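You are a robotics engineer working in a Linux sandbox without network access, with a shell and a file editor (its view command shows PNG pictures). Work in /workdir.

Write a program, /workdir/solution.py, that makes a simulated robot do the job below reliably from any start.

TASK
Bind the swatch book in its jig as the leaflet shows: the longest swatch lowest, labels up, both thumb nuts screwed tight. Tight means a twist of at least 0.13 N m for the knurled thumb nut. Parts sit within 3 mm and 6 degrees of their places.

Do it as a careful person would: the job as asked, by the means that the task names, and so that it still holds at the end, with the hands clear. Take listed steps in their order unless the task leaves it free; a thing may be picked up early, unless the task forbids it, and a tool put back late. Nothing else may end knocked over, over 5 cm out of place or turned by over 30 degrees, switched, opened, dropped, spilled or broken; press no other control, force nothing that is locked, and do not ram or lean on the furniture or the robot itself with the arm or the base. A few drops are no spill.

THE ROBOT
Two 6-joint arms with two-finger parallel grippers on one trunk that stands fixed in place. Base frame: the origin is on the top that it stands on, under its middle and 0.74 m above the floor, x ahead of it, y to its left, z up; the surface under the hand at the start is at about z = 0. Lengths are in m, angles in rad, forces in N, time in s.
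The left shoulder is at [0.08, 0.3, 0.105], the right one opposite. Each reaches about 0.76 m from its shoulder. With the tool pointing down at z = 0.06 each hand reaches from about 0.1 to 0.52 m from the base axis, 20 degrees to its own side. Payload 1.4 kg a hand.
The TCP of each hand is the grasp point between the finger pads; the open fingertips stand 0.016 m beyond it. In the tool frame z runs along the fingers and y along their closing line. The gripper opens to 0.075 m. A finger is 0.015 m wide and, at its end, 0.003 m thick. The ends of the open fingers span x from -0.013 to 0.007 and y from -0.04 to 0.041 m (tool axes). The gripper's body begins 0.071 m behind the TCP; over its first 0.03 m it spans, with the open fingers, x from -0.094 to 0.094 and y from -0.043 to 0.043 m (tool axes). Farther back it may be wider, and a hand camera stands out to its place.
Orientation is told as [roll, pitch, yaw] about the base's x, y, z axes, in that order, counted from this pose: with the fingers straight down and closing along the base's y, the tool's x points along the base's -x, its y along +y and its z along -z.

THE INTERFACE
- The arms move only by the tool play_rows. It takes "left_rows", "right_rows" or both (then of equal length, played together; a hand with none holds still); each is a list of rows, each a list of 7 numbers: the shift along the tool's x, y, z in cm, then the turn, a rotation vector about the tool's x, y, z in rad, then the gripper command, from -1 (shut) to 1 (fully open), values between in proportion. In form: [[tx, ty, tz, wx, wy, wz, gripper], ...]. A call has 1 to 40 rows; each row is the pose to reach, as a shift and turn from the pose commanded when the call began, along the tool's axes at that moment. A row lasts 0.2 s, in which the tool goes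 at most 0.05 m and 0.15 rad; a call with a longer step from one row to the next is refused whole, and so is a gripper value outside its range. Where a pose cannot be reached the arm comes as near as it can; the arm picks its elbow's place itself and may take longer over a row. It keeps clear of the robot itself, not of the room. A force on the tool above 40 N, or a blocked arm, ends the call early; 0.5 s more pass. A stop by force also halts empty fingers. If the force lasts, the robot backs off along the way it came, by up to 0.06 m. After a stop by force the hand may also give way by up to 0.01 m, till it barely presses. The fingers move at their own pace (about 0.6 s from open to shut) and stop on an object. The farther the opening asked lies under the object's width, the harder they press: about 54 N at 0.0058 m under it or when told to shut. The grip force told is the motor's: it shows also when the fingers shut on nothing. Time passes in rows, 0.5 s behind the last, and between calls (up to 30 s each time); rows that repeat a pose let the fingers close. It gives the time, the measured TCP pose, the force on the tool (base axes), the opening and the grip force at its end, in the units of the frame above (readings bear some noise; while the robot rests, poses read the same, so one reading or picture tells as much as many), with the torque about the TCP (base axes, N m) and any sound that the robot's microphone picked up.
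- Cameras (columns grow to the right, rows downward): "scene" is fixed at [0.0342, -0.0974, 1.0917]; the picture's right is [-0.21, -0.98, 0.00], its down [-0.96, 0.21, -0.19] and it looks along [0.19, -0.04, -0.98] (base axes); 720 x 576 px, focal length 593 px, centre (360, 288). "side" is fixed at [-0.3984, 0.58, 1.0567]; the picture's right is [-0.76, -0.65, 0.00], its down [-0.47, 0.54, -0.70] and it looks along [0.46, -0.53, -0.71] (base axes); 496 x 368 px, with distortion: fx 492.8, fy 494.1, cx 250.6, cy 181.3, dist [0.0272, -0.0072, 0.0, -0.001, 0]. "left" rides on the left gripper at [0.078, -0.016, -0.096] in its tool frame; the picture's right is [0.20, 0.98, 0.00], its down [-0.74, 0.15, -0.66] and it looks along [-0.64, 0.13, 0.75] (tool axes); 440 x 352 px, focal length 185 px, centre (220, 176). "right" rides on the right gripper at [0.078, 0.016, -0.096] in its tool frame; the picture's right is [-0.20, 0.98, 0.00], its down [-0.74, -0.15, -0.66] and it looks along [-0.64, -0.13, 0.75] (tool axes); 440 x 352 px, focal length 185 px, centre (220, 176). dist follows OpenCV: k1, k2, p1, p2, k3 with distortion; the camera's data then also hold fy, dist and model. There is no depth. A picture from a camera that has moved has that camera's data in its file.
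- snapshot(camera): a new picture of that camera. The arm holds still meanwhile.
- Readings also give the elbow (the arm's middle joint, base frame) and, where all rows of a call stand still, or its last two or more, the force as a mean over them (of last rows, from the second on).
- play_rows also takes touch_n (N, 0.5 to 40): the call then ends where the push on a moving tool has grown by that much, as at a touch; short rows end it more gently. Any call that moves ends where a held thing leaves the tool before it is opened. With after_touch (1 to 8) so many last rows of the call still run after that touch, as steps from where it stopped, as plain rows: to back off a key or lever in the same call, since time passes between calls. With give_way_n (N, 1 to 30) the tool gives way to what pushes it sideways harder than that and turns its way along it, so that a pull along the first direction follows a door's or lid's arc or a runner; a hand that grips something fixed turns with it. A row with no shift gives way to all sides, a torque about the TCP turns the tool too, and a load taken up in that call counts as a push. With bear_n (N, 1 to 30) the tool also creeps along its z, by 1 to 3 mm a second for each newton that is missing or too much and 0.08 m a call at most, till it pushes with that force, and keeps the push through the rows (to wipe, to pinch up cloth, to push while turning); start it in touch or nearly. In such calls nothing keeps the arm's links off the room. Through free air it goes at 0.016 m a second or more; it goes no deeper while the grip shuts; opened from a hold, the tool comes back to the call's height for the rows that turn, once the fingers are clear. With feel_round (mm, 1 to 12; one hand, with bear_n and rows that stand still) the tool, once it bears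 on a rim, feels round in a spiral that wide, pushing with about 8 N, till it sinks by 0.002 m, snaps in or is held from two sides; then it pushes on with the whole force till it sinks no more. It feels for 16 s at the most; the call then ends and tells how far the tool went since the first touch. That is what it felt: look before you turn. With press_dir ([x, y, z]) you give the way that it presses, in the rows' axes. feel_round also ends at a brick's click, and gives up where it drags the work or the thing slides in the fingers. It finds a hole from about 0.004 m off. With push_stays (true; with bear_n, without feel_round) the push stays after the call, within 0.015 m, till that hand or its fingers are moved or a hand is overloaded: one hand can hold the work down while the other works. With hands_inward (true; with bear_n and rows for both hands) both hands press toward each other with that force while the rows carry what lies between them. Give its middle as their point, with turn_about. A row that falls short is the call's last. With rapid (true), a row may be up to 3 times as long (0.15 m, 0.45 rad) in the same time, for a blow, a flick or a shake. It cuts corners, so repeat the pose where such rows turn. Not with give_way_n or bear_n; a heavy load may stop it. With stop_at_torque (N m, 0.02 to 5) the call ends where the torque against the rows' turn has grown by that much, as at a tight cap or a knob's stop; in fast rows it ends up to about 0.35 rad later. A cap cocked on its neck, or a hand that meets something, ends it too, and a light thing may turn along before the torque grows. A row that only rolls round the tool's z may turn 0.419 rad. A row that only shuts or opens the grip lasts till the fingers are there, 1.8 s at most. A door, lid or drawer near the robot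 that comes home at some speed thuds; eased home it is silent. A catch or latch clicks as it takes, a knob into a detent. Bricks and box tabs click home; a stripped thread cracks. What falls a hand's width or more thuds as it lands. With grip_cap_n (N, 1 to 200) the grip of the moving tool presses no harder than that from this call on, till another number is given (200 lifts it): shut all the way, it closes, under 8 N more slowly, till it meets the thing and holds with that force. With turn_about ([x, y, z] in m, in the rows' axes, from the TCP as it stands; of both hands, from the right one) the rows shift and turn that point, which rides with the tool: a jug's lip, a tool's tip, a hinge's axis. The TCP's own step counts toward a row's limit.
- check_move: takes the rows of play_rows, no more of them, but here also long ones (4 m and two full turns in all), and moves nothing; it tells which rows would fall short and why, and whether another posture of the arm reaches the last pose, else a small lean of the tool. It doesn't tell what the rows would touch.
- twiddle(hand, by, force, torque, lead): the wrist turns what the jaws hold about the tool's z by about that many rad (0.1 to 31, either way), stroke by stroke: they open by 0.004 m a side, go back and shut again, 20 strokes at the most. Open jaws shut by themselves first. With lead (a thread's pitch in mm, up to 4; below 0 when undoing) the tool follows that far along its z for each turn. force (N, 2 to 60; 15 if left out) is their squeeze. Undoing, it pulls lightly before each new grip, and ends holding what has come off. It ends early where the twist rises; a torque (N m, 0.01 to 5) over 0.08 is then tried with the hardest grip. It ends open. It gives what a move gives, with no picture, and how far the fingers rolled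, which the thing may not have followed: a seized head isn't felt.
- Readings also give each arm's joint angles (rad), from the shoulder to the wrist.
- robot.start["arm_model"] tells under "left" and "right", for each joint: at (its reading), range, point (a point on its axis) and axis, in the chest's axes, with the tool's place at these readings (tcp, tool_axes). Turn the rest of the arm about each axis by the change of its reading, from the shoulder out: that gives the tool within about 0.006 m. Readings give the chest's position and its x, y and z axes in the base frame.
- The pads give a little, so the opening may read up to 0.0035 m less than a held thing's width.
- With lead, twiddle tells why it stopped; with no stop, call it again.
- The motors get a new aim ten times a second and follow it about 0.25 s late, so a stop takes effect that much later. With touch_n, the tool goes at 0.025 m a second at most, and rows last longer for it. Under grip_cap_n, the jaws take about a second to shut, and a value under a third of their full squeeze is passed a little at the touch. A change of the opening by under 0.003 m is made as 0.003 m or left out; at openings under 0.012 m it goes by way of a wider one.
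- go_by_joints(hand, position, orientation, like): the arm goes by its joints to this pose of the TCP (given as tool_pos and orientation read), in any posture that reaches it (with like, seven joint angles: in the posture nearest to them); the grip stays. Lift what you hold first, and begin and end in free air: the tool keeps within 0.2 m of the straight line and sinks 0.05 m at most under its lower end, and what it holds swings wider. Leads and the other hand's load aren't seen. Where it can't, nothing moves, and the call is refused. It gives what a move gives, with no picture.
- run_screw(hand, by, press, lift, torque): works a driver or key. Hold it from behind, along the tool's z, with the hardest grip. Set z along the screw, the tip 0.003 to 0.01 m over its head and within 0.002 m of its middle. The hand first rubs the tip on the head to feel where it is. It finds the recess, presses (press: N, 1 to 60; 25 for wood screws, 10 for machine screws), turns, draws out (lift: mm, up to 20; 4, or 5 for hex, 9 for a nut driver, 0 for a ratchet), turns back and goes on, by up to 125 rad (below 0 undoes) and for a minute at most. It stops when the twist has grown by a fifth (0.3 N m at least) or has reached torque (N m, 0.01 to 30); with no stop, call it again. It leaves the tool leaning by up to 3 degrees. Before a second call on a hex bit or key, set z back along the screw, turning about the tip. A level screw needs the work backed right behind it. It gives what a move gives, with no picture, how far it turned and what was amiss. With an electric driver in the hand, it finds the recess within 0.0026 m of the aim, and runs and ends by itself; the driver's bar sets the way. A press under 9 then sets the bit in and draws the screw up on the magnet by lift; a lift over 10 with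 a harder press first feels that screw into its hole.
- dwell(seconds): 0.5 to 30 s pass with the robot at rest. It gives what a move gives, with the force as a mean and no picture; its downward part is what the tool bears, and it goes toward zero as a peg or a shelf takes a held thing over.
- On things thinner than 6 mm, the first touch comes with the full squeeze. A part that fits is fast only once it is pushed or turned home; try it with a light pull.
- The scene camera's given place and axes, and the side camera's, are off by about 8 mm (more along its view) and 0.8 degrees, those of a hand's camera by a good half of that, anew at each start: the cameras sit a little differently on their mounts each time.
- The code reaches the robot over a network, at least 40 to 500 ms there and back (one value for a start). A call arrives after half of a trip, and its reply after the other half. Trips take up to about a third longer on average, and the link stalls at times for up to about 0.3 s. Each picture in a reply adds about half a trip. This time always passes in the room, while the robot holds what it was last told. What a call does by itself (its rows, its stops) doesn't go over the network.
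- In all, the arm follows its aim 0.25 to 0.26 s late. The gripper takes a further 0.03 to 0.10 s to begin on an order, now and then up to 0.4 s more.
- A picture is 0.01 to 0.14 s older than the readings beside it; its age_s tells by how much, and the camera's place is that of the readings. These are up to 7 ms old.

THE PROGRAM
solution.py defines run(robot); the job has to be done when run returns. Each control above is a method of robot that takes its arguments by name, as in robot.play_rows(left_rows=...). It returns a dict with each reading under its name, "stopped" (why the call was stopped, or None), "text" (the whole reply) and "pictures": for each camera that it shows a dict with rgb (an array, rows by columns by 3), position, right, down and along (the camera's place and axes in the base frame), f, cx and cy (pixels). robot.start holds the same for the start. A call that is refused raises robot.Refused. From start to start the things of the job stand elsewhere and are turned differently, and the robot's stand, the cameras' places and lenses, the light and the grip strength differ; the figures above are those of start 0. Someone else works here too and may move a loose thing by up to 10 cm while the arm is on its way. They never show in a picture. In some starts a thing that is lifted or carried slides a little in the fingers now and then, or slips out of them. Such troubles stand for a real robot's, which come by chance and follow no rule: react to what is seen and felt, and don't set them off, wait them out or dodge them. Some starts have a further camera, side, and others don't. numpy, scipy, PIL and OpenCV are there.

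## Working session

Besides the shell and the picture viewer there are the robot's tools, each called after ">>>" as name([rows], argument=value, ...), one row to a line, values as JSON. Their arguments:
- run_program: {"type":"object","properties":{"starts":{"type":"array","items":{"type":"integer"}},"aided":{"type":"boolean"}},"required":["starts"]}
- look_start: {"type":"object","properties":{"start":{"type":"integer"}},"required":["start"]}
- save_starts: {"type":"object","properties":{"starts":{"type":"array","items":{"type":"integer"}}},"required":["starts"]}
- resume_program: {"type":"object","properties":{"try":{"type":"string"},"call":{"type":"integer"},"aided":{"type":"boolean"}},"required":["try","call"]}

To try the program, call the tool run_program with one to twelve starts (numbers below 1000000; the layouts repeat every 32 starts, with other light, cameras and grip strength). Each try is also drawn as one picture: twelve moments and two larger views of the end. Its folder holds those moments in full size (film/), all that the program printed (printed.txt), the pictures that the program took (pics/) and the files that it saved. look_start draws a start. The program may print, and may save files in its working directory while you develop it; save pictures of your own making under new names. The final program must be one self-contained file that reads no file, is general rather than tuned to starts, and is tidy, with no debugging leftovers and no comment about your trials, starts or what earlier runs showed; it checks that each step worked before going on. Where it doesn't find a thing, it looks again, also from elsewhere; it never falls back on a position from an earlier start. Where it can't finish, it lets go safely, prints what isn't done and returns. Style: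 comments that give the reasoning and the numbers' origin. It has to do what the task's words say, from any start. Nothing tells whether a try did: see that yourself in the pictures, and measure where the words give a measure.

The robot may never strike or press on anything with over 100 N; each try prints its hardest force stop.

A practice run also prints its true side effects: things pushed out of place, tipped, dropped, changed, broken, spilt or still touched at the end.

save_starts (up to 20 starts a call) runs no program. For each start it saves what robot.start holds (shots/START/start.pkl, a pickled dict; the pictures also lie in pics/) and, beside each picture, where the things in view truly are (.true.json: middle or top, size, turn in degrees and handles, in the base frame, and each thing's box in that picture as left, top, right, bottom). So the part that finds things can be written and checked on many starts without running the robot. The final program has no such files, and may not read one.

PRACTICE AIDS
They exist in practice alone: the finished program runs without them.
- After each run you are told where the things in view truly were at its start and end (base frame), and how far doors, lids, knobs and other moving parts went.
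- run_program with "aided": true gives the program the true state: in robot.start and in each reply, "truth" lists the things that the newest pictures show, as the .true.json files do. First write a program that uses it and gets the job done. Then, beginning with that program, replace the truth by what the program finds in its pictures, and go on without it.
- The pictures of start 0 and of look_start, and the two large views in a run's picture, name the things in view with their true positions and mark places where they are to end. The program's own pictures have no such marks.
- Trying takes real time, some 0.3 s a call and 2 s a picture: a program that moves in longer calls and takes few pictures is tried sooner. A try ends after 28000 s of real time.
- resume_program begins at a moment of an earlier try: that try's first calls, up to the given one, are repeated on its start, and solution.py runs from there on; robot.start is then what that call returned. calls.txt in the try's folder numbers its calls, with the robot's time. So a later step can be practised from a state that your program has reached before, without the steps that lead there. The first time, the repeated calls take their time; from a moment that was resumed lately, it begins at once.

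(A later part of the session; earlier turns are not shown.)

```bash
cd /workdir; cat src/belief.py src/arm.py src/room.py
```

```text
# ---------------------------------------------------------------------------------------------- estimation
class Belief:
    """One Kalman filter over all that is uncertain: the arms' errors, the cameras' places and the parts' poses.

    Entries are poses (errors as in moved) or plain vectors. As they share one covariance, a close look at one
    part also corrects the arm, the scene camera and every part that only the scene camera has seen."""

    def __init__(self):
        self.mean, self.place, self.P = {}, {}, np.zeros((0, 0))

    def __getitem__(self, name):
        return self.mean[name]

    def restart(self, name, mean, sigma):
        if name not in self.place:
            self.place[name] = np.arange(len(self.P), len(self.P) + len(sigma))
            self.P = np.pad(self.P, (0, len(sigma)))
        self.mean[name] = mean
        self.loosen(name, sigma, 0.0)

    def loosen(self, name, sigma, keep=1.0):
        at = self.place[name]
        self.P[at] *= np.reshape(keep, (-1, 1))
        self.P[:, at] *= keep
        self.P[at, at] += np.square(sigma)

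    @staticmethod
    def _changed(mean, error):
        return moved(mean, error) if mean.ndim == 2 else mean + error

    def _slope(self, predict, names):
        value, columns = predict(), []
        for name in names:
            mean = self.mean[name]
            for step in 1e-4 * np.eye(len(self.place[name])):
                self.mean[name] = self._changed(mean, step)
                other = predict()
                turn = other[:3, :3] @ value[:3, :3].T
                columns.append([*(other[:3, 3] - value[:3, 3]), *((turn - turn.T)[[2, 0, 1], [1, 2, 0]] / 2)])
            self.mean[name] = mean
        return value, np.array(columns).T / 1e-4, np.concatenate([self.place[name] for name in names])

    def spread(self, predict, names):
        """The pose that predict() makes of the named entries, and its covariance."""
        value, J, at = self._slope(predict, names)
        return value, J @ self.P[np.ix_(at, at)] @ J.T

    def learn(self, predict, names, fit, gate=35):
        """Takes in that predict() was measured by the fit, unless its chi squared is beyond the gate."""
        noise = np.linalg.inv(fit.H + np.diag(sigmas(300, 300, 3, 3) ** -2.0))
        # Neighbouring edge points share their errors, so the fit is trusted less than it claims.
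        seen, extra, noise = fit.T, noise @ fit.g, 2 * noise + np.diag(sigmas(0.12, 0.2, 0.002, 0.0015) ** 2)
        before, error = dict(self.mean), np.zeros(len(self.P))
        for _ in range(3):
            value, J, at = self._slope(predict, names)
            innovation = difference(seen, value) + extra + J @ error[at]
            inverse_s = np.linalg.inv(J @ self.P[np.ix_(at, at)] @ J.T + noise)
            gain = self.P[:, at] @ J.T @ inverse_s
            error = gain @ innovation
            self.mean = {name: self._changed(mean, error[self.place[name]]) for name, mean in before.items()}
            if np.abs(extra - innovation)[3:].max() < 0.015:
                break
        self.surprise = innovation @ inverse_s @ innovation  # dev
        if innovation @ inverse_s @ innovation > gate:
            self.mean = before
            return False
        self.P -= gain @ J @ self.P[at]
        self.P = (self.P + self.P.T) / 2
        return True


def sigmas(xy, z, tilt, yaw):
    return np.array([xy, xy, z, tilt, tilt, yaw])


# ---------------------------------------------------------------------------------------------- the arms
class Trouble(Exception):
    """A step went wrong in a way that another try may mend."""


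SHOULDER = np.eye(6)[1]


def gravity(axes, places, T):
    """Weight's torque on each joint in N m, from rough link masses: it only has to vary as the true one does."""
    middles = np.array([(places[1] + places[2]) / 2, (places[2] + places[3]) / 2, (places[3] + places[4]) / 2,
                        places[4] + 20 * T[:3, 2], places[4] + T[:3, :3] @ [10, 0, 80]])
    carried = np.triu(np.ones((6, 5)), -1) * [1.4, 1.0, 0.45, 0.4, 0.7]
    lever = carried @ middles - carried.sum(1, keepdims=True) * places
    return 9.81e-3 * (axes[:, 1] * lever[:, 0] - axes[:, 0] * lever[:, 1])


class Arm:
    """One arm, moved joint by joint, with what is known of its friction and of the errors in its readings."""

    JITTER = np.array([0.5, 0.5, 0.6, 0.7, 0.8, 1.2]) * 1e-3

    def __init__(self, robot, belief, name):
        self.robot, self.belief, self.name = robot, belief, name
        self.side = 1 if name == 'left' else -1
        self.names = self.errors, self.jitter, self.mount = [name + what for what in (' arm', ' jitter', ' camera')]
        # Six errors of the arm's foot, then for each joint its zero, its give under load and half its backlash.
        belief.restart(self.errors, np.r_[np.zeros(18), np.full(6, -0.002)], np.r_[
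            5, 5, 5, 0.007, 0.007, 0.001, 0.02, 0.02, 0.02, 0.03, 0.03, 0.06,
            1e-5, 0.001, 0.002, 0.01, 0.01, 0.01, np.full(6, 0.0015)])
        belief.restart(self.jitter, np.zeros(6), self.JITTER)
        belief.restart(self.mount, nominal_mount(self.side), sigmas(4.5, 4.5, 0.006, 0.006))
        # How far each joint's aim has to lead it, downwards and upwards, before friction lets it move.
        self.band = np.outer((-1, 1), (0.009, 0.017, 0.015, 0.02, 0.02, 0.018))
        self.kick = np.full((2, 6), 0.03)
        self.lean, self.greys, self.grip = np.zeros(6), [], 1.0
        self.q, self.aim, self.held, self.parked = None, None, None, False
        self.read(robot.start)

    def read(self, reply):
        # The joints read to 0.5 mrad, the tool's pose to 0.1 mm and 0.9 mrad: least squares takes the best of both.
        r, side = reply[self.name + '_joint angles'], self.side
        q = np.array([-side * r[0], r[1], r[3] - pi / 2, r[4], side * (r[5] - pi / 2), -side * r[6]])
        turn = Rotation.from_euler('xyz', reply[self.name + '_orientation']).as_matrix()
        axes, places, T = chain(side, q)
        scale = 1 / sigmas(0.1, 0.1, 0.0009, 0.0009)
        J = np.c_[np.cross(axes, T[:3, 3] - places), axes] * scale
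        off = difference(pose(turn @ DOWN, 1e3 * np.array(reply[self.name + '_tool_pos'])), T) * scale
        q = q + np.linalg.solve(J @ J.T + np.eye(6) / 0.0005 ** 2, J @ off)
        if self.q is not None:
            self.lean = self.lean_at(q)
            step = np.abs(q - self.q)
            keep = np.exp(-step.max() / 0.15 - step / 0.05)
            self.belief.mean[self.jitter] = self.belief[self.jitter] * keep
            self.belief.loosen(self.jitter, self.JITTER * np.sqrt(1 - keep ** 2), keep)
        self.q, self.reply, self.opening = q, reply, 1e3 * reply[self.name + '_opening']

    def backlash(self):
        return np.clip(-self.belief[self.errors][18:], 0.001, 0.006)

    def lean_at(self, q):
        """On which flank of its backlash each joint lies (-1 to 1) after a move to q."""
        return np.clip(self.lean + (q - self.q) / self.backlash(), -1, 1)

    def tool(self, q=None, lean=None):
        """Where the tool truly is at these joint readings."""
        q = self.q if q is None else q
        lean = self.lean if lean is None else lean
        errors = self.belief[self.errors]
        give = errors[12:18] * gravity(*chain(self.side, q))
        T = forward(self.side, q + errors[6:12] + give + errors[18:] * lean + self.belief[self.jitter])
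        foot = flat(60, 300 * self.side, 0)
        return moved(foot, errors[:6]) @ inv(foot) @ T

    def camera(self):
        return self.tool() @ self.belief[self.mount]

    def solve(self, T, rounds=3):
        """The joint readings at which the tool is truly at T, or None."""
        ideal = inverse(self.side, T)
        if ideal is None:
            return None
        q = ideal - self.belief[self.errors][6:12]
        for _ in range(rounds):
            now = inverse(self.side, self.tool(q))
            if now is None:
                return None
            q = q + ideal - now
        return q

    def sunk(self, q, depth):
        """q with the shoulder alone turned so that the fingertips go down by depth."""
        for _ in range(4):
            _, places, T = chain(self.side, q)
            lever = (apply(T, [0, 0, 15]) - places[1])[:2] @ [cos(q[0]), sin(q[0])]
            q = q + SHOULDER * depth / 4 / max(lever, 60)
        return q

    def doubt(self, q):
        """Standard deviation of the tool's height at q."""
        return self.belief.spread(lambda: self.tool(q), [self.errors])[1][2, 2] ** 0.5

    def unsure(self):
        """Three standard deviations of the wrist's zeros: a pose planned now may need that much more range."""
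        return 3 * np.sqrt(np.diag(self.belief.P)[self.belief.place[self.errors][9:11]].max())

    def play(self, aims, **options):
        """Plays aims for the joints as rows."""
        for first in range(0, len(aims), 40):
            some = [np.clip(aim, LOW + 0.005, HIGH - 0.005) for aim in aims[first:first + 40]]
            steps = [inv(forward(self.side, self.aim)) @ forward(self.side, aim) for aim in some]
            rows = [[*(D[:3, 3] / 10).tolist(), *rotvec(D[:3, :3]).tolist(), self.grip] for D in steps]
            try:
                reply = self.robot.play_rows(**{self.name + '_rows': rows}, **options)
            except self.robot.Refused as refusal:
                raise Trouble(f'the {self.name} arm refused a move: {refusal}') from None
            self.read(reply)
            self.aim = some[-1]
            if reply['stopped'] or 'out of reach' in reply['text']:
                self.anchor()
                raise Trouble(f'the {self.name} arm was stopped: {reply["stopped"] or "out of reach"}')

    def anchor(self):
        """Rows count from the commanded pose, which no reading tells: a move by joints to a known pose fixes it."""
        self.aim = self.q
        T = forward(self.side, self.q)
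        with suppress(self.robot.Refused):
            self.read(self.robot.go_by_joints(
                hand=self.name, position=(T[:3, 3] / 1e3).tolist(), like=list(self.reply[self.name + '_joint angles']),
                orientation=Rotation.from_matrix(T[:3, :3] @ DOWN).as_euler('xyz').tolist()))

    def go(self, q, pace=1.0, touching=False, middle=None):
        """Moves all joints evenly to the readings q, or in a bow through the readings middle.

        Each aim leads by the joint's friction, so that the joint gets there."""
        before = self.q
        way = np.sign(q - before) * (np.abs(q - before) > 0.001)
        lead = np.select([way < 0, way > 0], self.band, self.band.mean(0))
        first, last = before + 0.8 * lead + 0.2 * self.band.mean(0), np.where(way, q, before) + lead
        bow = 0 if middle is None else middle - (before + q) / 2
        self.play(self.ramp(self.aim, first, 1.5) + self.ramp(first, last, pace, bow) + [last])
        note('   go', (q - before) * 1e3, 'miss', (self.q - q) * 1e3, 'lead', lead * 1e3, level=2)  # dev
        if not touching:
            lag, came = self.aim - self.q, (self.q - before) * way > 0.0015
            for joint in np.flatnonzero(way):
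                end = int(way[joint] > 0)
                self.band[end, joint] += (0.7 if came[joint] else 1.0) * (lag[joint] - self.band[end, joint])
            self.band = np.clip(self.band, [[-0.045], [0.002]], [[-0.002], [0.045]])

    def follow(self, path):
        """Plays a path of readings, a row each. Each aim leads in the way that its joint is going just then."""
        lead = self.band.mean(0) + np.diff(self.band, axis=0) / 2 * np.tanh(np.gradient(path, axis=0) / 0.0005)
        self.play(self.ramp(self.aim, path[0] + lead[0], 1.5) + list((path + lead)[1:]))

    def nudge(self, step):
        """Turns joints by a few mrad. Under a steady aim they stick and then jump by 7 to 10 mrad, but a kick of one
        row from the middle of the friction band moves them by 0.45 of what it has beyond a threshold."""
        before, way, end = self.q, np.sign(step), ((step > 0).astype(int), np.arange(6))
        rest = before + self.band.mean(0)
        self.play([rest, rest + way * (self.kick[end] + np.abs(step) / 0.45), rest])
        short = np.abs(step) - (self.q - before) * way
        note('   nudge', step[3:] * 1e3, 'came', (self.q - before) * 1e3, 'kick', self.kick[end][3:] * 1e3, level=2)  # dev
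        self.kick[end] = np.clip(self.kick[end] + np.abs(way) * np.clip(1.4 * short, -0.008, 0.008), 0.01, 0.06)

    def ramp(self, a, b, pace, bow=0):
        """Aims from a to b that start and end softly; at pace 1.5 the fastest row is just inside 50 mm and 0.15 rad."""
        poses = [forward(self.side, q) for q in np.linspace(a, b, 9)]
        steps = np.array([difference(A, B) for A, B in zip(poses, poses[1:])])
        size = 8 * max(np.linalg.norm(steps[:, :3], axis=1).max() / 30, np.linalg.norm(steps[:, 3:], axis=1).max() / 0.09)
        count = int(size * pi / 2 / pace) + 1
        shares = (1 - np.cos(pi * np.arange(1, count + 1) / count)) / 2
        return [a + (b - a) * share + 4 * bow * share * (1 - share) for share in shares]

    def open(self, width):
        self.grip = float(np.clip(width / 37.5 - 1, -1, 1))
        self.play([self.aim] * 2)

    def shut(self, force):
        self.grip = -1.0
        self.play([self.aim] * 4, grip_cap_n=force)

    def polar(self, bearing, radius, z, pitch):
        q = inverse(self.side, pose(rot_y(pitch) @ DOWN, (60 + radius, 300 * self.side, z)))
        return np.r_[bearing, q[1:]]

    def tucked(self, bearing):
        """Drawn in over its foot, the arm can swing round inside the table's edges and above all that lies on it."""
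        return self.polar(bearing, 190, 160, -0.1)

    def view(self):
        """A new picture from the hand, with the fingers and the gripper's body marked as hidden."""
        view = View(self.robot.snapshot(camera=self.name)['pictures'][self.name], self.greys)
        T = inv(self.belief[self.mount])
        for hull in Fingers(self.opening).both(Fingers.HULL):
            view.hide(T, hull)
        view.hidden[int(view.pixel(apply(T, [7, 0, -58]))[1]):] = 1
        keep_view(view)  # dev
        return view

    def find_fingers(self):
        """The fingers' outline tells where the camera sits on the hand."""
        view = View(self.robot.snapshot(camera=self.name)['pictures'][self.name], self.greys)
        fingers = Fingers(self.opening)

        def predict():
            return inv(self.belief[self.mount])

        T, S = self.belief.spread(predict, [self.mount])
        points, ways, _ = fingers.outline()
        X = apply(T, points)
        tangent = view.pixel(X + 0.1 * ways @ T[:3, :3].T) - view.pixel(X)
        normal = 2.5 * tangent[:, ::-1] * [-1, 1] / np.linalg.norm(tangent, axis=1, keepdims=True)
        shifts = np.mgrid[-14:15:1.4, -14:15:1.4, -16:17:2.0].reshape(3, -1).T
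        uv = view.pixel(X + shifts[:, None])
        dark = view.likeness([(-0.9, 0, 0)], 0.4)
        shift = shifts[np.abs((lookup(dark, uv + normal) - lookup(dark, uv - normal)).sum(1)).argmax()]
        fit = Fit(view, fingers, moved(T, np.r_[shift, 0, 0, 0]), T, S)
        keep_view(view); note('fingers', self.name, fit.agree)  # dev
        return fit.agree > 0.7 and self.belief.learn(predict, [self.mount], fit)


# ---------------------------------------------------------------------------------------------- the room
FINGER = np.array([[6.6, 0, 15.8], [6.6, 3, 14.4], [0, 1.5, 14.7], [-6.1, 0, 13.6], [-6.1, 3, 13.6], [-13, 2, 6],
                   [7, 5, 4], [-4, 5, 4], [-22, 3, -4], [7, 7.5, -12], [-45, 3, -30], [7, 21, -46], [8, 25, -54]])
BODY = np.vstack([at_height(grid(np.linspace(-94, 94, 9), (-43, -21, 0, 21, 43)), -71),
                  at_height(grid((-94, 0, 94), (-43, 43)), -101), at_height(grid((60, 100), (-38, 38)), -120)])
# The robot refuses poses in which the gripper nears its own body. These balls (x, y, z, radius; left hand, camera
# first) give the same limit as its check_move does, to about 6 mm.
BALLS = np.array([[79, -19, -84, 21], [82, -16, -115, 24], [-11, 45, -63, 31], [-3, -48, -57, 26], [-89, -45, -81, 18],
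                  [-101, 56, -128, 24], [-7, 38, -6, 22], [4, -37, 29, 17], [-44, 0, -166, 40]], float)
# The posts stand 60 mm high in the jig, and nothing else within reach is as tall.
CEILING = JIG_TOP + POST_TOP + 6


def gripper_points(opening):
    return np.vstack(Fingers(opening).both(FINGER) + [BODY])


def segment_distance(points, a, b):
    along = np.clip((points - a) @ (b - a) / ((b - a) @ (b - a)), 0, 1)
    return np.linalg.norm(points - a - along[:, None] * (b - a), axis=1)


class Room:
    """Keeps an arm and its load off the leaflet, the wall that it leans on, the camera's pole and the robot."""

    def __init__(self, belief):
        self.belief = belief

    def gap(self, arm, q, shape):
        """The least distance to those things at the readings q, and the height of the shape's lowest point."""
        _, places, read = chain(arm.side, q)
        T = arm.tool(q)
        points = apply(T, shape)
        links = np.vstack([np.linspace(places[2], places[3], 4), places[4], places[4] + 60 * T[:3, 2]])
        both, radius = np.vstack([points, links]), np.r_[np.zeros(len(points)), np.full(len(links), 40.0)]
        sheet = self.belief[JIG.name] @ self.belief[LEAFLET.name]
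        _, across, over = apply(inv(sheet), both).T
        wall = 190 - apply(inv(flat(*sheet[:3, 3], yaw_of(sheet))), both)[:, 0]
        foot = places[0] * [1, 1, 0]
        gaps = [np.minimum(np.maximum(over, np.abs(across) - LEAFLET.half), wall) - radius,
                np.hypot(*both[:, :2].T) - radius - 45, segment_distance(points, places[1], places[2]) - 30]
        gaps += [segment_distance(points * [1, side, 1], foot, places[0]) - 45 for side in (1, -1)]
        # The aims that the robot checks lead the readings by some 8 mm.
        balls, sizes = apply(read, BALLS[:, :3] * [1, arm.side, 1]), BALLS[:, 3] + 8
        gaps += [distance - sizes for distance in (
            segment_distance(balls, foot, foot + [0, 0, 64]) - 41, segment_distance(balls, places[1], places[2]) - 21,
            np.linalg.norm(balls - places[1], axis=1) - 38, segment_distance(balls * [1, -1, 1], foot, places[0]) - 80,
            np.hypot(*balls[:, :2].T) - 55)]
        return min(map(np.min, gaps)), points[:, 2].min()

    def allows(self, arm, q, shape, spare=0.06):
        return margin(q) > spare and self.gap(arm, q, shape)[0] > 8

    def lifted(self, arm, q, shape, floor):
        """q raised till the shape is above the floor: straight up while the wrist allows it, then by the shoulder."""
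        for _ in range(30):
            short = floor - self.gap(arm, q, shape)[1]
            if short < 0.5:
                break
            higher = inverse(arm.side, raised(forward(arm.side, q), min(short, 12)))
            q = higher if margin(higher) > min(margin(q), 0.08) - 1e-3 else arm.sunk(q, -min(short + 1, 12))
        return q

    def route(self, arm, a, b, shape, floor):
        """Readings to pass on the way from a to b."""
        least = min(12, self.gap(arm, a, shape)[0] - 2, self.gap(arm, b, shape)[0] - 2)

        def free(*stops):
            for p, q in zip(stops, stops[1:]):
                for r in np.linspace(p, q, 3 + int(np.abs((q - p) * [3, 3, 3, 2, 2, 1]).max() / 0.12)):
                    gap, height = self.gap(arm, r, shape)
                    if gap < least or height < floor - 3:
                        return False
            return True

        if free(a, b):
            return [b]
        rng = np.random.default_rng(0)
        for tries in range(400):
            wide = min(tries / 60, 1)
            vias = [a + (b - a) * np.clip(share + wide * rng.normal(0, 0.5, 6), 0, 1) for share in ([0.5], [0.2, 0.8])[tries % 2]]
            vias = [q - SHOULDER * rng.uniform(0.05, 0.2 + 0.3 * wide) + wide * rng.normal(0, 0.15, 6) for q in vias]
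            if min(map(margin, vias)) > 0.05 and free(a, *vias, b):
                return vias + [b]
        raise Trouble('no free way for the arm')


class Table:
    """What the scene picture shows of the table top, on a grid of 4 mm."""

    XS, YS = np.arange(0, 720, 4.0), np.arange(-720, 720, 4.0)

    def __init__(self, view, camera):
        uv = view.pixel(apply(inv(camera), at_height(grid(self.XS, self.YS), 0)))
        tints = lookup(view.tints, uv).reshape(len(self.XS), len(self.YS), 3)
        window = np.ones((3, 3), np.uint8)
        even = (cv2.dilate(tints, window) - cv2.erode(tints, window)).max(2) < 0.14
        grey = (np.abs(tints - [-0.05, 0, 0]) < [0.4, 0.07, 0.09]).all(2)
        bare = np.pad(even & grey & view.shows(uv).reshape(even.shape), 1)
        distance = 4 * cv2.distanceTransform(bare.astype(np.uint8), cv2.DIST_L2, 5)[1:-1, 1:-1]
        # Only the largest patch is the table: a small one may be the top of something grey.
        _, patches = cv2.connectedComponents((distance > 6).astype(np.uint8))
        self.distance = distance * (patches == np.bincount(patches[patches > 0], minlength=2).argmax())
        self.coloured = (np.abs(tints - [-0.1, 0, 0]) > [0.6, 0.1, 0.14]).any(2).astype(np.float32)

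    def at(self, image, points):
        return lookup(image, (points[..., 1::-1] - [self.YS[0], self.XS[0]]) / 4)
```

```bash
cd /workdir; cat src/eyes.py
```

```text
# ---------------------------------------------------------------------------------------------- what is where
def find_near(view, part, T, S, slack, least=0.45):
    """Fits a part that is believed at T (camera frame, covariance S) but may be off by slack along its own axes."""
    own = np.kron(np.eye(2), T[:3, :3])
    wide = 1.5 * S + own @ np.diag(slack ** 2) @ own.T
    rng = np.random.default_rng(0)
    draws = rng.multivariate_normal(np.zeros(6), wide, 1500) * np.linspace(0, 1.4, 1500)[:, None] ** 0.5
    poses = np.tile(T, (len(draws), 1, 1))
    poses[:, :3, :3] = Rotation.from_rotvec(draws[:, 3:]).as_matrix() @ T[:3, :3]
    poses[:, :3, 3] += draws[:, :3]
    spread = np.minimum(np.sqrt(np.diag(own.T @ wide @ own)), sigmas(5, 4, 0.07, 0.07))
    scores, poses = climb(view, part, poses[np.argsort(-score(view, part, poses, 5.0))[:6]], spread)
    fits = [Fit(view, part, start, T, wide) for start in (T, poses[0])]
    fit = max(fits, key=lambda fit: fit.agree)
    if fit.agree:
        fit.score = score(view, part, fit.T[None], 2.5)[0]
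        note('  find', part.name, 'score', scores[0], fit.score, 'agree', fits[0].agree, fits[1].agree, 'off', own.T @ difference(fit.T, T) * [1, 1, 1, 100, 100, 100])  # dev
    # Shadows and like colours can take an edge away; the part is still there if its colours and marks fit well.
    return fit if fit.agree > 0.3 and fit.score > (least if fit.agree > 0.5 else 0.6) else None


class World:
    """Where the parts are: lying about, in a hand or in the book."""

    def __init__(self, belief):
        self.belief = belief
        self.lying, self.bound, self.misses = [], [], []
        # Parts that may lie on others, the uppermost last. The white swatch has no slot on the rests.
        self.strays = [SWATCHES[-1]]

    def level(self, count=None):
        """Height of the book's top, or of its first parts, over the board's underside."""
        return sum(part.thick for part in self.bound[:count] if part not in NUTS)

    def post(self, nut):
        """The post that the nut is on, or the next free one."""
        nuts = [part for part in self.bound if part in NUTS]
        return HOLES[nuts.index(nut) if nut in nuts else len(nuts)]

    def hide_nuts(self, view, book):
        for nut in NUTS:
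            if nut in self.bound:
                view.hide(book @ flat(*self.post(nut), self.level()), nut.corners(POST_TOP - self.level() + nut.thick), 1)

    def lose(self, part):
        if part in self.lying:
            self.lying.remove(part)
        self.strays = [other for other in self.strays if other is not part] + [part]

    def where(self, name):
        """The book's and the leaflet's poses are kept in the jig's frame, so that they follow when that is corrected."""
        return self.belief[JIG.name] @ self.belief[name] if name in ('book', LEAFLET.name) else self.belief[name]

    def in_scene(self, name):
        return inv(self.belief['scene']) @ self.where(name)

    def refine(self, view, part):
        T, S = self.belief.spread(lambda: self.in_scene(part.name), ['scene', part.name])
        fit = Fit(view, part, T, T, S, (2, 1.5, 1.5))
        if fit.agree > 0.4:
            self.belief.learn(lambda: self.in_scene(part.name), ['scene', part.name], fit)

    def find_jig(self, view):
        # The task puts the scene camera's errors at 8 mm, more along its view, and 0.8 degrees.
        self.belief.restart('scene', view.T, sigmas(10, 14, 0.016, 0.016))
        found = search(view, view.T, JIG, 0)
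        if not found or found[0][0] < 0.55:
            return False
        T = found[0][1]
        T = flat(*T[:2, 3], 0, (yaw_of(T) + pi / 2) % pi - pi / 2)
        self.belief.restart(JIG.name, T, sigmas(40, 0.2, 0.001, 0.3))
        self.refine(view, JIG)
        self.belief.restart('book', BOOK_IN_JIG, np.zeros(6))
        # The leaflet stands behind the jig, and its pose is kept in the jig's frame.
        starts = [self.in_scene(JIG.name) @ flat(x, y, 6, yaw) @ pose(rot_y(-Leaflet.LEAN))
                  for x, y in grid(range(150, 230, 15), range(-60, 61, 20)) for yaw in (-0.08, 0, 0.08)]
        sheet = climb(view, LEAFLET, np.array(starts), np.array([6, 6, 6, 0.03, 0, 0.03]), tries=20)[1][0]
        self.belief.restart(LEAFLET.name, inv(self.in_scene(JIG.name)) @ sheet, np.zeros(6))
        note('jig', found[0][0], self.belief[JIG.name][:3, 3], yaw_of(T), 'leaflet', self.belief[LEAFLET.name][:3, 3])  # dev
        return True

    def find_in_scene(self, view, part, on_others=False):
        """Searches the whole table. What is known is left out, unless the part may have fallen on it."""
        shown, camera = view.hidden.copy(), self.belief['scene']
        view.hide(self.in_scene(LEAFLET.name), LEAFLET.corners())
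        self.hide_nuts(view, self.in_scene('book'))
        for other in self.lying:
            if not on_others or np.linalg.norm(np.subtract(other.colours[0], part.colours[0])) < 0.35:
                view.hide(self.in_scene(other.name), other.corners(POST_TOP if other is BOARD else None), 1)
        if self.bound and not on_others:
            view.hide(self.in_scene('book'), BOARD.corners(POST_TOP), 1)
        # Each guess has a height, and how unsure that and the tilt are.
        if part in self.strays:
            guesses = [(0 if part in NUTS else 8, 8, 0.12)]
        else:
            guesses = [(0 if part in NUTS or part is BOARD else REST_TOP, 0.3, 0.003)]
        if self.bound and on_others:
            guesses.append((JIG_TOP + (self.level() + POST_TOP) / 2, 20, 0.2))
        found = []
        for guess, around in zip(guesses, (None, self.where('book')[:3, 3])):
            for fits, T in search(view, camera, part, guess[0], around, 120):
                on_book = len(guesses) > 1 and BOARD.covers(self.where('book'), apply(T, at_height(part.face, 0)), 0).mean() > 0.3
                if on_book == (around is not None):
                    # A place where the hand has already looked in vain counts for less.
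                    fits -= 0.1 * sum(np.linalg.norm(T[:2, 3] - at) < 25 for missed, at in self.misses if missed is part)
                    found.append((fits, T, guess))
        fits, T, (z, height, tilt) = max(found, key=lambda entry: entry[0], default=(0, None, guesses[0]))
        note('scene', part.name, fits, T[:3, 3] if fits else '', yaw_of(T) if fits else '')  # dev
        if fits > 0.58:
            yaw = yaw_of(T)
            if not part.two_ended:
                # The header and the strip keep the way round that they had on their rest.
                was = yaw_of(self.belief.mean.get(part.name, self.belief[JIG.name]))
                yaw = was + (yaw - was + pi / 2) % pi - pi / 2
            self.belief.restart(part.name, flat(*T[:2, 3], z, yaw), sigmas(40, height, tilt * part.spin, 0.3 * part.spin))
            self.refine(view, part)
            self.lying.append(part)
        view.hidden = shown

    def overlap(self, a, b, room):
        A, B = self.belief[a.name], self.belief[b.name]
        return b.covers(B, apply(A, at_height(a.rim, 0)), room).any() or a.covers(A, apply(B, at_height(b.rim, 0)), room).any()

    def lies_on(self, part):
        """A stray part that has to go before this one can be lifted or, for the jig, before it can be used."""
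        later = self.strays[self.strays.index(part) + 1:] if part in self.strays else self.strays
        return next((other for other in later[::-1] if other in self.lying and self.overlap(other, part, 3)), None)

    def in_the_way(self, part, points):
        """A lying part that these points of the gripper would meet."""
        for other in self.lying:
            if other is not part:
                T = self.belief[other.name]
                heights = apply(inv(T), points)[:, 2]
                if (other.covers(T, points, 2) & (heights < other.thick - 2)).any():
                    return other
                if other is BOARD and (POSTS.covers(T, points, 12) & (heights < POST_TOP + 6)).any():
                    return other
        return None

    def from_hand(self, arm, name):
        return (lambda: inv(arm.camera()) @ self.where(name)), arm.names + [name] + [JIG.name] * (name == 'book')

    def hide_strays(self, arm, view, part):
        for other in self.strays:
            if other is not part and other in self.lying:
                view.hide(inv(arm.camera()) @ self.belief[other.name], other.corners())

    def see_lying(self, arm, part):
        view = arm.view()
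        predict, names = self.from_hand(arm, part.name)
        slack = sigmas(7, 1, 0.001, 0.001) if part in NUTS else sigmas(7, 2, 0.02, 0.08)
        fit = find_near(view, part, *self.belief.spread(predict, names), slack)
        if not fit:
            self.misses.append((part, self.belief[part.name][:2, 3]))
            self.lose(part)
            raise Trouble(f'the {part.name} is not where it was')
        if not self.belief.learn(predict, names, fit):
            note('  moved', self.belief.surprise)  # dev
            self.belief.restart(part.name, arm.camera() @ fit.T, sigmas(20, 8, 0.1 * part.spin, 0.3 * part.spin))
            self.belief.learn(predict, names, fit)

    def see_held(self, arm, view):
        """Measures how the part sits in the fingers, where it may have slid or swung."""
        def predict():
            return inv(self.belief[arm.mount]) @ self.belief['held']

        part, names = arm.held, [arm.mount, 'held']
        self.belief.loosen('held', [0.12, 0.03, 0.08, 0.0005, 0.003, 0.0005])
        slack = np.array([3, 0.3, 2, 0.006, 0.06, 0.006])
        fit = find_near(view, part, *self.belief.spread(predict, names), slack)
        fit = fit or find_near(view, part, *self.belief.spread(predict, names), 4 * slack)
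        if fit and fit.agree > 0.5 and not self.belief.learn(predict, names, fit, 16):
            note('  slid', self.belief.surprise)  # dev
            self.belief.loosen('held', slack)
            self.belief.learn(predict, names, fit, np.inf)
        note('  held', self.belief['held'][:3, 3], rotvec(self.belief['held'][:3, :3] @ DOWN) * 100, self.belief.surprise)  # dev
        for hull in part.hulls():
            view.hide(predict(), hull, 3)
        return fit is not None

    def see_book(self, arm, view):
        """Places the hand against the jig, and the posts in the jig."""
        predict, names = self.from_hand(arm, 'book')
        self.hide_nuts(view, predict())
        shown = view.hidden.copy()
        self.hide_strays(arm, view, JIG)
        if self.bound:
            for hull in BOARD.hulls():
                view.hide(predict(), hull, 2)
            for count, part in enumerate(self.bound[1:len(STACK) + 1], 1):
                view.hide(predict() @ flat(0, 0, self.level(count)), part.corners(), 3)
        jig = self.from_hand(arm, JIG.name)
        # A held part leaves too little of the jig in sight for a search, but its long sides still place the hand.
        fit = find_near(view, JIG, *self.belief.spread(*jig), sigmas(1, 1, 0.005, 0.005), 0 if arm.held else 0.45)
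        seen = bool(fit) and fit.agree > 0.5 and self.belief.learn(*jig, fit)
        note('  jig', seen, self.belief.surprise)  # dev
        view.hidden = shown
        if self.bound and not arm.held:
            T, S = self.belief.spread(predict, names)
            shape = Posts(self.level())
            fit = Fit(view, shape, T, T, S + np.diag(sigmas(0.5, 0.3, 0.002, 0.01) ** 2), (3, 2, 1.5))
            if fit.agree > 0.5:
                self.belief.learn(predict, names, fit)
            if fit.agree: note('  posts', fit.agree, self.belief.surprise, difference(self.belief['book'], BOOK_IN_JIG) * [1, 1, 1, 100, 100, 100])  # dev
        return seen

    def see_in_place(self, arm, view, part, height):
        """The height in the book at which the part is seen, near the given one; None if it is not in its place."""
        T, S = self.belief.spread(*self.from_hand(arm, 'book'))
        T = T @ flat(*(self.post(part) if part in NUTS else (0, 0)), height)
        fit = find_near(view, part, T, S, sigmas(1, 2.5, 0.01, 0.001) if part in NUTS else sigmas(1.5, 2, 0.03, 0.03))
        off = difference(inv(T) @ fit.T, np.eye(4)) if fit else np.full(6, 99.0)
        note('  in place', part.name, height, 'off', off * [1, 1, 1, 100, 100, 100])  # dev
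        # A board that has missed the jig's seat lies on a fence or the pin, 6 mm higher. A card can only be on both
        # posts or far off, but a dark one's far end is hard to tell from the dark one under it.
        limits = sigmas(3.5, 2.5, 0.035, 0.035) if part is BOARD else sigmas(5, 9, 0.1, 0.08)
        return height + off[2] if (np.abs(off) < limits).all() else None
```

```bash
cd /workdir; sed -n 1,300p src/job.py
```

```text
# ---------------------------------------------------------------------------------------------- the job
CARRY_GRIP = 25
# The fingers slip on the knurl at about 0.009 N m for each newton of grip, so the grip limits the twist: the light one
# can't force a thread that has started badly, and the firm one gives 0.3 N m, twice what the task asks.
LIGHT_GRIP, FIRM_GRIP, TIGHT = 12, 35, 0.13
# The thread's pitch, and how far the post's tip enters a nut before the thread takes.
PITCH, LEAD_IN = 1.0, 2.0
PARKED = 2.35
# Holes and jig leave 1.1 mm of play, so tries 1.4 mm apart miss no place. Lengthwise the camera errs most.
PECKS = [(0, 0), (1.4, 0), (-1.4, 0), (0.7, 1.2), (-0.7, -1.2), (-0.7, 1.2), (0.7, -1.2), (2.7, 0), (-2.7, 0)]


def grasps(part):
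    """Poses of the tool in the part's frame, each with a cost: upright and between the holes is best."""
    for turn in np.arange(12) * pi / 6 if part in NUTS else (0, pi):
        for pitch in np.radians((0, -10, 10, -20, 20, -30, 30, -42)):
            R = rot_z(turn) @ rot_y(pitch) @ DOWN
            pad, lowest = R @ [0, 0, 12], (FINGER @ R.T)[:, 2].min()
            for rank, x in enumerate(part.grips):
                yield pose(R, (x - pad[0], -pad[1], -part.reach_below - lowest)), 4 * pitch ** 2 + 0.25 * rank


UPRIGHT = next(grasps(NUTS[0]))[0]


def turn_of(tool):
    return yaw_of(tool @ pose(DOWN))


def strain(q):
    """A cost that grows as a joint nears the end of its range."""
    return 4 * max(0.25 - margin(q), 0)


def opening_for(part):
    return min(2 * part.half + 15, 75)


def holds(arm, part):
    # The pads give by up to 3.5 mm.
    return -4 < arm.opening - 2 * part.half < 2


class Job:
    def __init__(self, robot):
        self.robot, self.belief = robot, Belief()
        self.arms = [Arm(robot, self.belief, name) for name in ('left', 'right')]
        self.room, self.world, self.table = Room(self.belief), World(self.belief), None
        self.greys, self.failed, self.sweeps, self.tight = [], [], {}, []
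        self.rehearsed, self.origin, self.fallen, self.free_twist = (None, None), None, None, 0.12

    # ------------------------------------------------------------------------------------------ getting about
    def shape(self, arm, part=None, in_hand=None):
        """Points on the gripper and on what it holds, in the tool's frame."""
        if part is None and arm.held:
            part, in_hand = arm.held, self.belief['held']
        if part is None:
            return gripper_points(arm.opening)
        return np.vstack([gripper_points(opening_for(part)), apply(in_hand, at_height(part.rim[::4], 0))])

    def reach(self, arm, T):
        q = arm.solve(T)
        if margin(q) < 0.02:
            raise Trouble(f'the {arm.name} arm cannot take up the pose')
        return q

    def travel(self, arm, q):
        """Takes the arm over everything to a place above q; the other arm goes out of the way first."""
        for other in self.arms:
            if other is not arm:
                self.park(other)
        if arm.parked:
            arm.parked = False
            arm.go(arm.tucked(arm.q[0]), 1.5)
            arm.go(self.tucked_near(arm, q), 1.5)
        shape = self.shape(arm)
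        # The posts are the tallest thing within reach, till a nut sits on one.
        floor = JIG_TOP + POST_TOP + 6 + NUTS[0].thick * (STRIP in self.world.bound) + min(2.5 * arm.doubt(q), 30)
        start, end = (self.room.lifted(arm, at, shape, floor) for at in (arm.q, q))
        if np.abs(start - arm.q).max() > 0.01:
            arm.go(self.room.lifted(arm, arm.q, shape, self.room.gap(arm, arm.q, shape)[1] + 12), 0.5, True)
            arm.go(start)
        for stop in self.room.route(arm, start, end, shape, floor):
            arm.go(stop, 1.0 if arm.held else 1.4)

    @staticmethod
    def tucked_near(arm, q):
        # Further inwards than 0.6 rad the tucked wrist would come near the camera's pole.
        return arm.tucked(arm.side * max(arm.side * q[0], -0.6))

    def park(self, arm, bearing=PARKED):
        """Swings the arm aside, out of the scene camera's view and the other arm's way."""
        if arm.parked == bearing:
            return
        if arm.parked or JIG.name not in self.belief.mean:
            arm.go(arm.tucked(arm.q[0]), 1.5)
        else:
            self.travel(arm, self.tucked_near(arm, arm.q))
        arm.parked = True
        arm.go(arm.tucked(arm.side * bearing), 1.5)
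        if bearing == PARKED:
            arm.go(arm.polar(arm.side * bearing, 380, 160, -0.2), 1.5)
        arm.parked = bearing

    def survey(self, needed):
        """Finds the parts whose places are unknown. The arms hide some of the table, so they shift for more looks."""
        world = self.world
        for bearing in (PARKED, 1.5, 0.3):
            for arm in self.arms:
                self.park(arm, bearing)
            view = View(self.robot.snapshot(camera='scene')['pictures']['scene'], self.greys)
            if JIG.name not in self.belief.mean and not world.find_jig(view):
                continue
            for part in SEARCH_ORDER:
                if part not in world.lying + world.bound:
                    world.find_in_scene(view, part, on_others=part.name in self.belief.mean)
            if needed not in world.lying and needed.name not in self.belief.mean:
                world.lose(needed)
                world.find_in_scene(view, needed, on_others=True)
            if bearing == PARKED or self.table is None:
                self.table = Table(view, self.belief['scene'])
            if needed in world.lying:
                return
        raise Trouble(f'the {needed.name} is nowhere to be seen')

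    # ------------------------------------------------------------------------------------------ planning
    def book(self):
        return self.world.where('book')

    def sweep(self, arm, nut):
        """The first and the last turn of the widest clockwise stroke that the hand can make about the nut's post."""
        if (arm, nut) not in self.sweeps:
            turns = np.arange(64) * -pi / 32
            qs = [arm.solve(self.book() @ flat(*self.world.post(nut), POST_TOP - 3, turn) @ UPRIGHT, 1) for turn in turns]
            free = [self.room.allows(arm, q, gripper_points(40), 0.07) for q in qs]
            runs = [(next(n for n in range(64) if not free[(k + n) % 64]), turns[k]) for k in range(64)]
            count, first = max(runs)
            self.sweeps[arm, nut] = first, first - max(count - 1, 0) * pi / 32
        return self.sweeps[arm, nut]

    def binding(self, arm, part, G):
        """The cost of binding the part from the grasp G, and its pose over the book; None if it can't be done."""
        if part in NUTS:
            first, last = self.sweep(arm, part)
            if G[2, 2] > -cos(0.08) or first - last < 0.7:
                return None
            return 0.4 * (4.2 - first + last), flat(*self.world.post(part), POST_TOP, first - turn_of(G))
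        # The domed pin begins to guide the board a little above the fences.
        place = flat(0, 0, FENCE + 1.2 if part is BOARD else POST_TOP)
        qs = [arm.solve(self.book() @ T @ G, 1) for T in (place, flat(0, 0, self.world.level()))]
        if all(self.room.allows(arm, q, self.shape(arm, part, inv(G))) for q in qs):
            return max(map(strain, qs)), place
        return None

    def pickings(self, part):
        """The ways to pick the part up, best first: cost, arm, grasp, whether it can go straight on, an obstacle."""
        options, lies, fingers = [], self.belief[part.name], gripper_points(opening_for(part))
        for arm in self.arms:
            for G, cost in grasps(part):
                q = arm.solve(lies @ G, 1)
                if not self.room.allows(arm, q, fingers, 0.06 + 0.4 * min(arm.unsure(), 0.15)):
                    continue
                points = apply(lies @ G, fingers)
                obstacle = self.world.in_the_way(part, points)
                binding = self.binding(arm, part, G)
                cost += strain(q) + (cost + binding[0] if binding else 3) + 20 * bool(obstacle) + 0.1 * bool(arm.parked)
                # Beside a part on the table the fingertips may land on the jig or a rest.
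                low = points[points[:, 2] < REST_TOP - 3]
                cost += 3 * self.table.at(self.table.coloured, low).mean() if len(low) else 0
                for other, r, before in self.failed:
                    cost += 1.5 * (other is arm) * np.exp(-(np.abs(q - r).max() / 0.3) ** 2)
                    cost += 1.5 * np.exp(-(min(np.linalg.norm(points[0] - tip) for tip in before) / 10) ** 2)
                options.append((cost, arm, G, bool(binding), obstacle))
        return sorted(options, key=lambda option: option[0])

    def free_spot(self, arm, part, G):
        """A bare place on the table to lay the part down, from which one of the arms can then bind it."""
        ends = [(2 * cost + binding[0], other, H) for other in self.arms for H, cost in grasps(part)
                if (binding := self.binding(other, part, H))]
        ends = sorted(ends, key=lambda end: end[0])[:24]
        outline = at_height(np.vstack([part.rim[::2, :2], part.face]), 0)
        middles, options = grid(np.arange(60, 520, 20), np.arange(-560, 561, 20)), []
        known = [(other, self.belief[other.name]) for other in self.world.lying + [JIG] if other is not part]
        for yaw in np.arange(24) * pi / 12:
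            points = (outline @ rot_z(yaw).T)[None] + at_height(middles, 0)[:, None]
            room = self.table.at(self.table.distance, points).min(1)
            for other, T in known:
                room[other.covers(T, points.reshape(-1, 3), 14).reshape(len(middles), -1).any(1)] = 0
            for middle, free in zip(middles[room > 12], room[room > 12]):
                T = flat(*middle, 0, yaw)
                q = arm.solve(T @ G, 0)
                if margin(q) > 0.08:
                    cost = strain(q) + 8 / free + np.linalg.norm(middle - self.book()[:2, 3]) / 600
                    onward = [(end + strain(r), other, r) for end, other, H in ends if margin(r := other.solve(T @ H, 0)) > 0.08]
                    options += [(cost + end, T, q, other, r) for end, other, r in onward]
        for _, T, q, other, r in sorted(options, key=lambda option: option[0])[:3000]:
            if self.room.allows(arm, q, self.shape(arm, part, inv(G))) and self.room.allows(other, r, gripper_points(75), 0.13):
                return T
        return None

    # ------------------------------------------------------------------------------------------ fine moves
    def approach(self, arm, goal, frame, guides, gaps, look, tolerance):
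        """Brings a frame that rides with the tool to gaps[-1] above its goal, so that the shoulder alone lands it there.

        The big joints stick and then jump by millimetres. So the wrist takes out the last error, and the landing
        is left to one joint while friction holds the other five."""
        def miss(q):
            lean = np.where(SHOULDER, 1, arm.lean)
            for _ in range(3):
                off = apply(inv(goal()) @ arm.tool(q, lean) @ frame(), guides) - guides
                q = arm.sunk(q, off[:, 2].mean())
            return off[:, :2].ravel()

        def step_to(gap):
            arm.go(arm.sunk(self.reach(arm, goal() @ inv(frame())), -gap), 0.6)

        for gap in gaps:
            step_to(gap)
            look()
        for _ in range(3):
            moved_by = np.abs(miss(arm.q)).max()
            for _ in range(10):
                error, height = miss(arm.q), self.height(arm, goal(), frame())
                note('  trim', error, 'h', height)  # dev
                if height < gaps[-1] - 4.5:
                    self.sink(arm, goal(), frame(), -gaps[-1])
                    continue
                if np.abs(error).max() < tolerance:
                    break
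                slope = np.array([miss(arm.q + 0.01 * way) - error for way in np.eye(6)[3:]]).T / 0.01
                step = np.linalg.solve(slope.T @ slope + 20 * np.eye(3), -slope.T @ error)
                if np.abs(step[:2]).max() > 0.025 or height > 2 * gaps[-1]:
                    step_to(gaps[-1])
                    continue
                wanted = np.abs(step) * np.abs(slope).max(0) > 0.45 * tolerance
                step += arm.backlash()[3:] * (np.sign(step) - arm.lean[3:])
                arm.nudge(np.r_[0, 0, 0, wanted * np.clip(step, -0.016, 0.016)])
            if moved_by < max(tolerance, 1.2):
                break
            look()

    @staticmethod
    def height(arm, goal, frame):
        return (inv(goal) @ arm.tool() @ frame)[2, 3]

    def sink(self, arm, goal, frame, depth):
        """Lowers the frame by the shoulder to depth under its goal; tells how far it fell short. The arm gives
        about 0.6 N a millimetre, so meeting something on the way is gentle."""
        arm.go(arm.sunk(arm.q, self.height(arm, goal, frame) + depth), 0.3, True)
        return self.height(arm, goal, frame) + depth

    def straight(self, arm, T, pace):
        """Moves the tool along a straight line."""
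        now = arm.tool()
        arm.go(self.reach(arm, T), pace, True, self.reach(arm, moved(now, difference(T, now) / 2)))

    # ------------------------------------------------------------------------------------------ handling
    def pick(self, arm, part, G):
        pad = flat(*(G @ [0, 0, 12, 1])[:2], 0)
        frame = inv(G) @ pad

        def goal():
            return self.belief[part.name] @ pad

        def look():
            self.world.see_lying(arm, part)

        # Till this way of picking has worked, it counts as one that failed.
        T = self.belief[part.name] @ G
        self.failed.append((arm, self.reach(arm, T), apply(T, [tip[0] for tip in Fingers(opening_for(part)).both(FINGER)])))
        self.travel(arm, self.failed[-1][1])
        arm.open(opening_for(part))
        look()
        guides = np.zeros((1, 3)) if part in NUTS else at_height(HOLES, 0)
        self.approach(arm, goal, lambda: frame, guides, (part.thick + 28, part.thick + 8), look, 1.2)
        short = self.sink(arm, goal(), frame, 0)
        if short > 1:
            short = self.sink(arm, goal(), frame, short) - short
        note('  down, short', short)  # dev
        if short > 3.5:
            raise Trouble(f'the fingers meet something beside the {part.name}')
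        arm.shut(CARRY_GRIP)
        note('  shut', arm.opening, arm.reply[arm.name + '_grasp_force'])  # dev
        if not holds(arm, part):
            arm.open(opening_for(part))
            raise Trouble(f'the fingers missed the {part.name}')
        # The fingers centre the part and turn it square to them, but they leave its tilt as it is.
        held = inv(arm.tool()) @ self.belief[part.name]
        turn = rotvec(held[:3, :3] @ G[:3, :3])
        held = pose(rot(turn - held[:3, 2] * (held[:3, 2] @ turn)) @ G[:3, :3].T, held[:3, 3] * [1, 0, 1])
        self.belief.restart('held', held, np.array([0.8, 0.4, 0.8, 0.008, 0.02, 0.01 * part.spin]))
        arm.held, self.origin = part, self.belief[part.name]
        self.world.lying.remove(part)
        self.look_at_held(arm)

    def look_at_held(self, arm):
        view = arm.view()
        if not self.world.see_held(arm, view):
```

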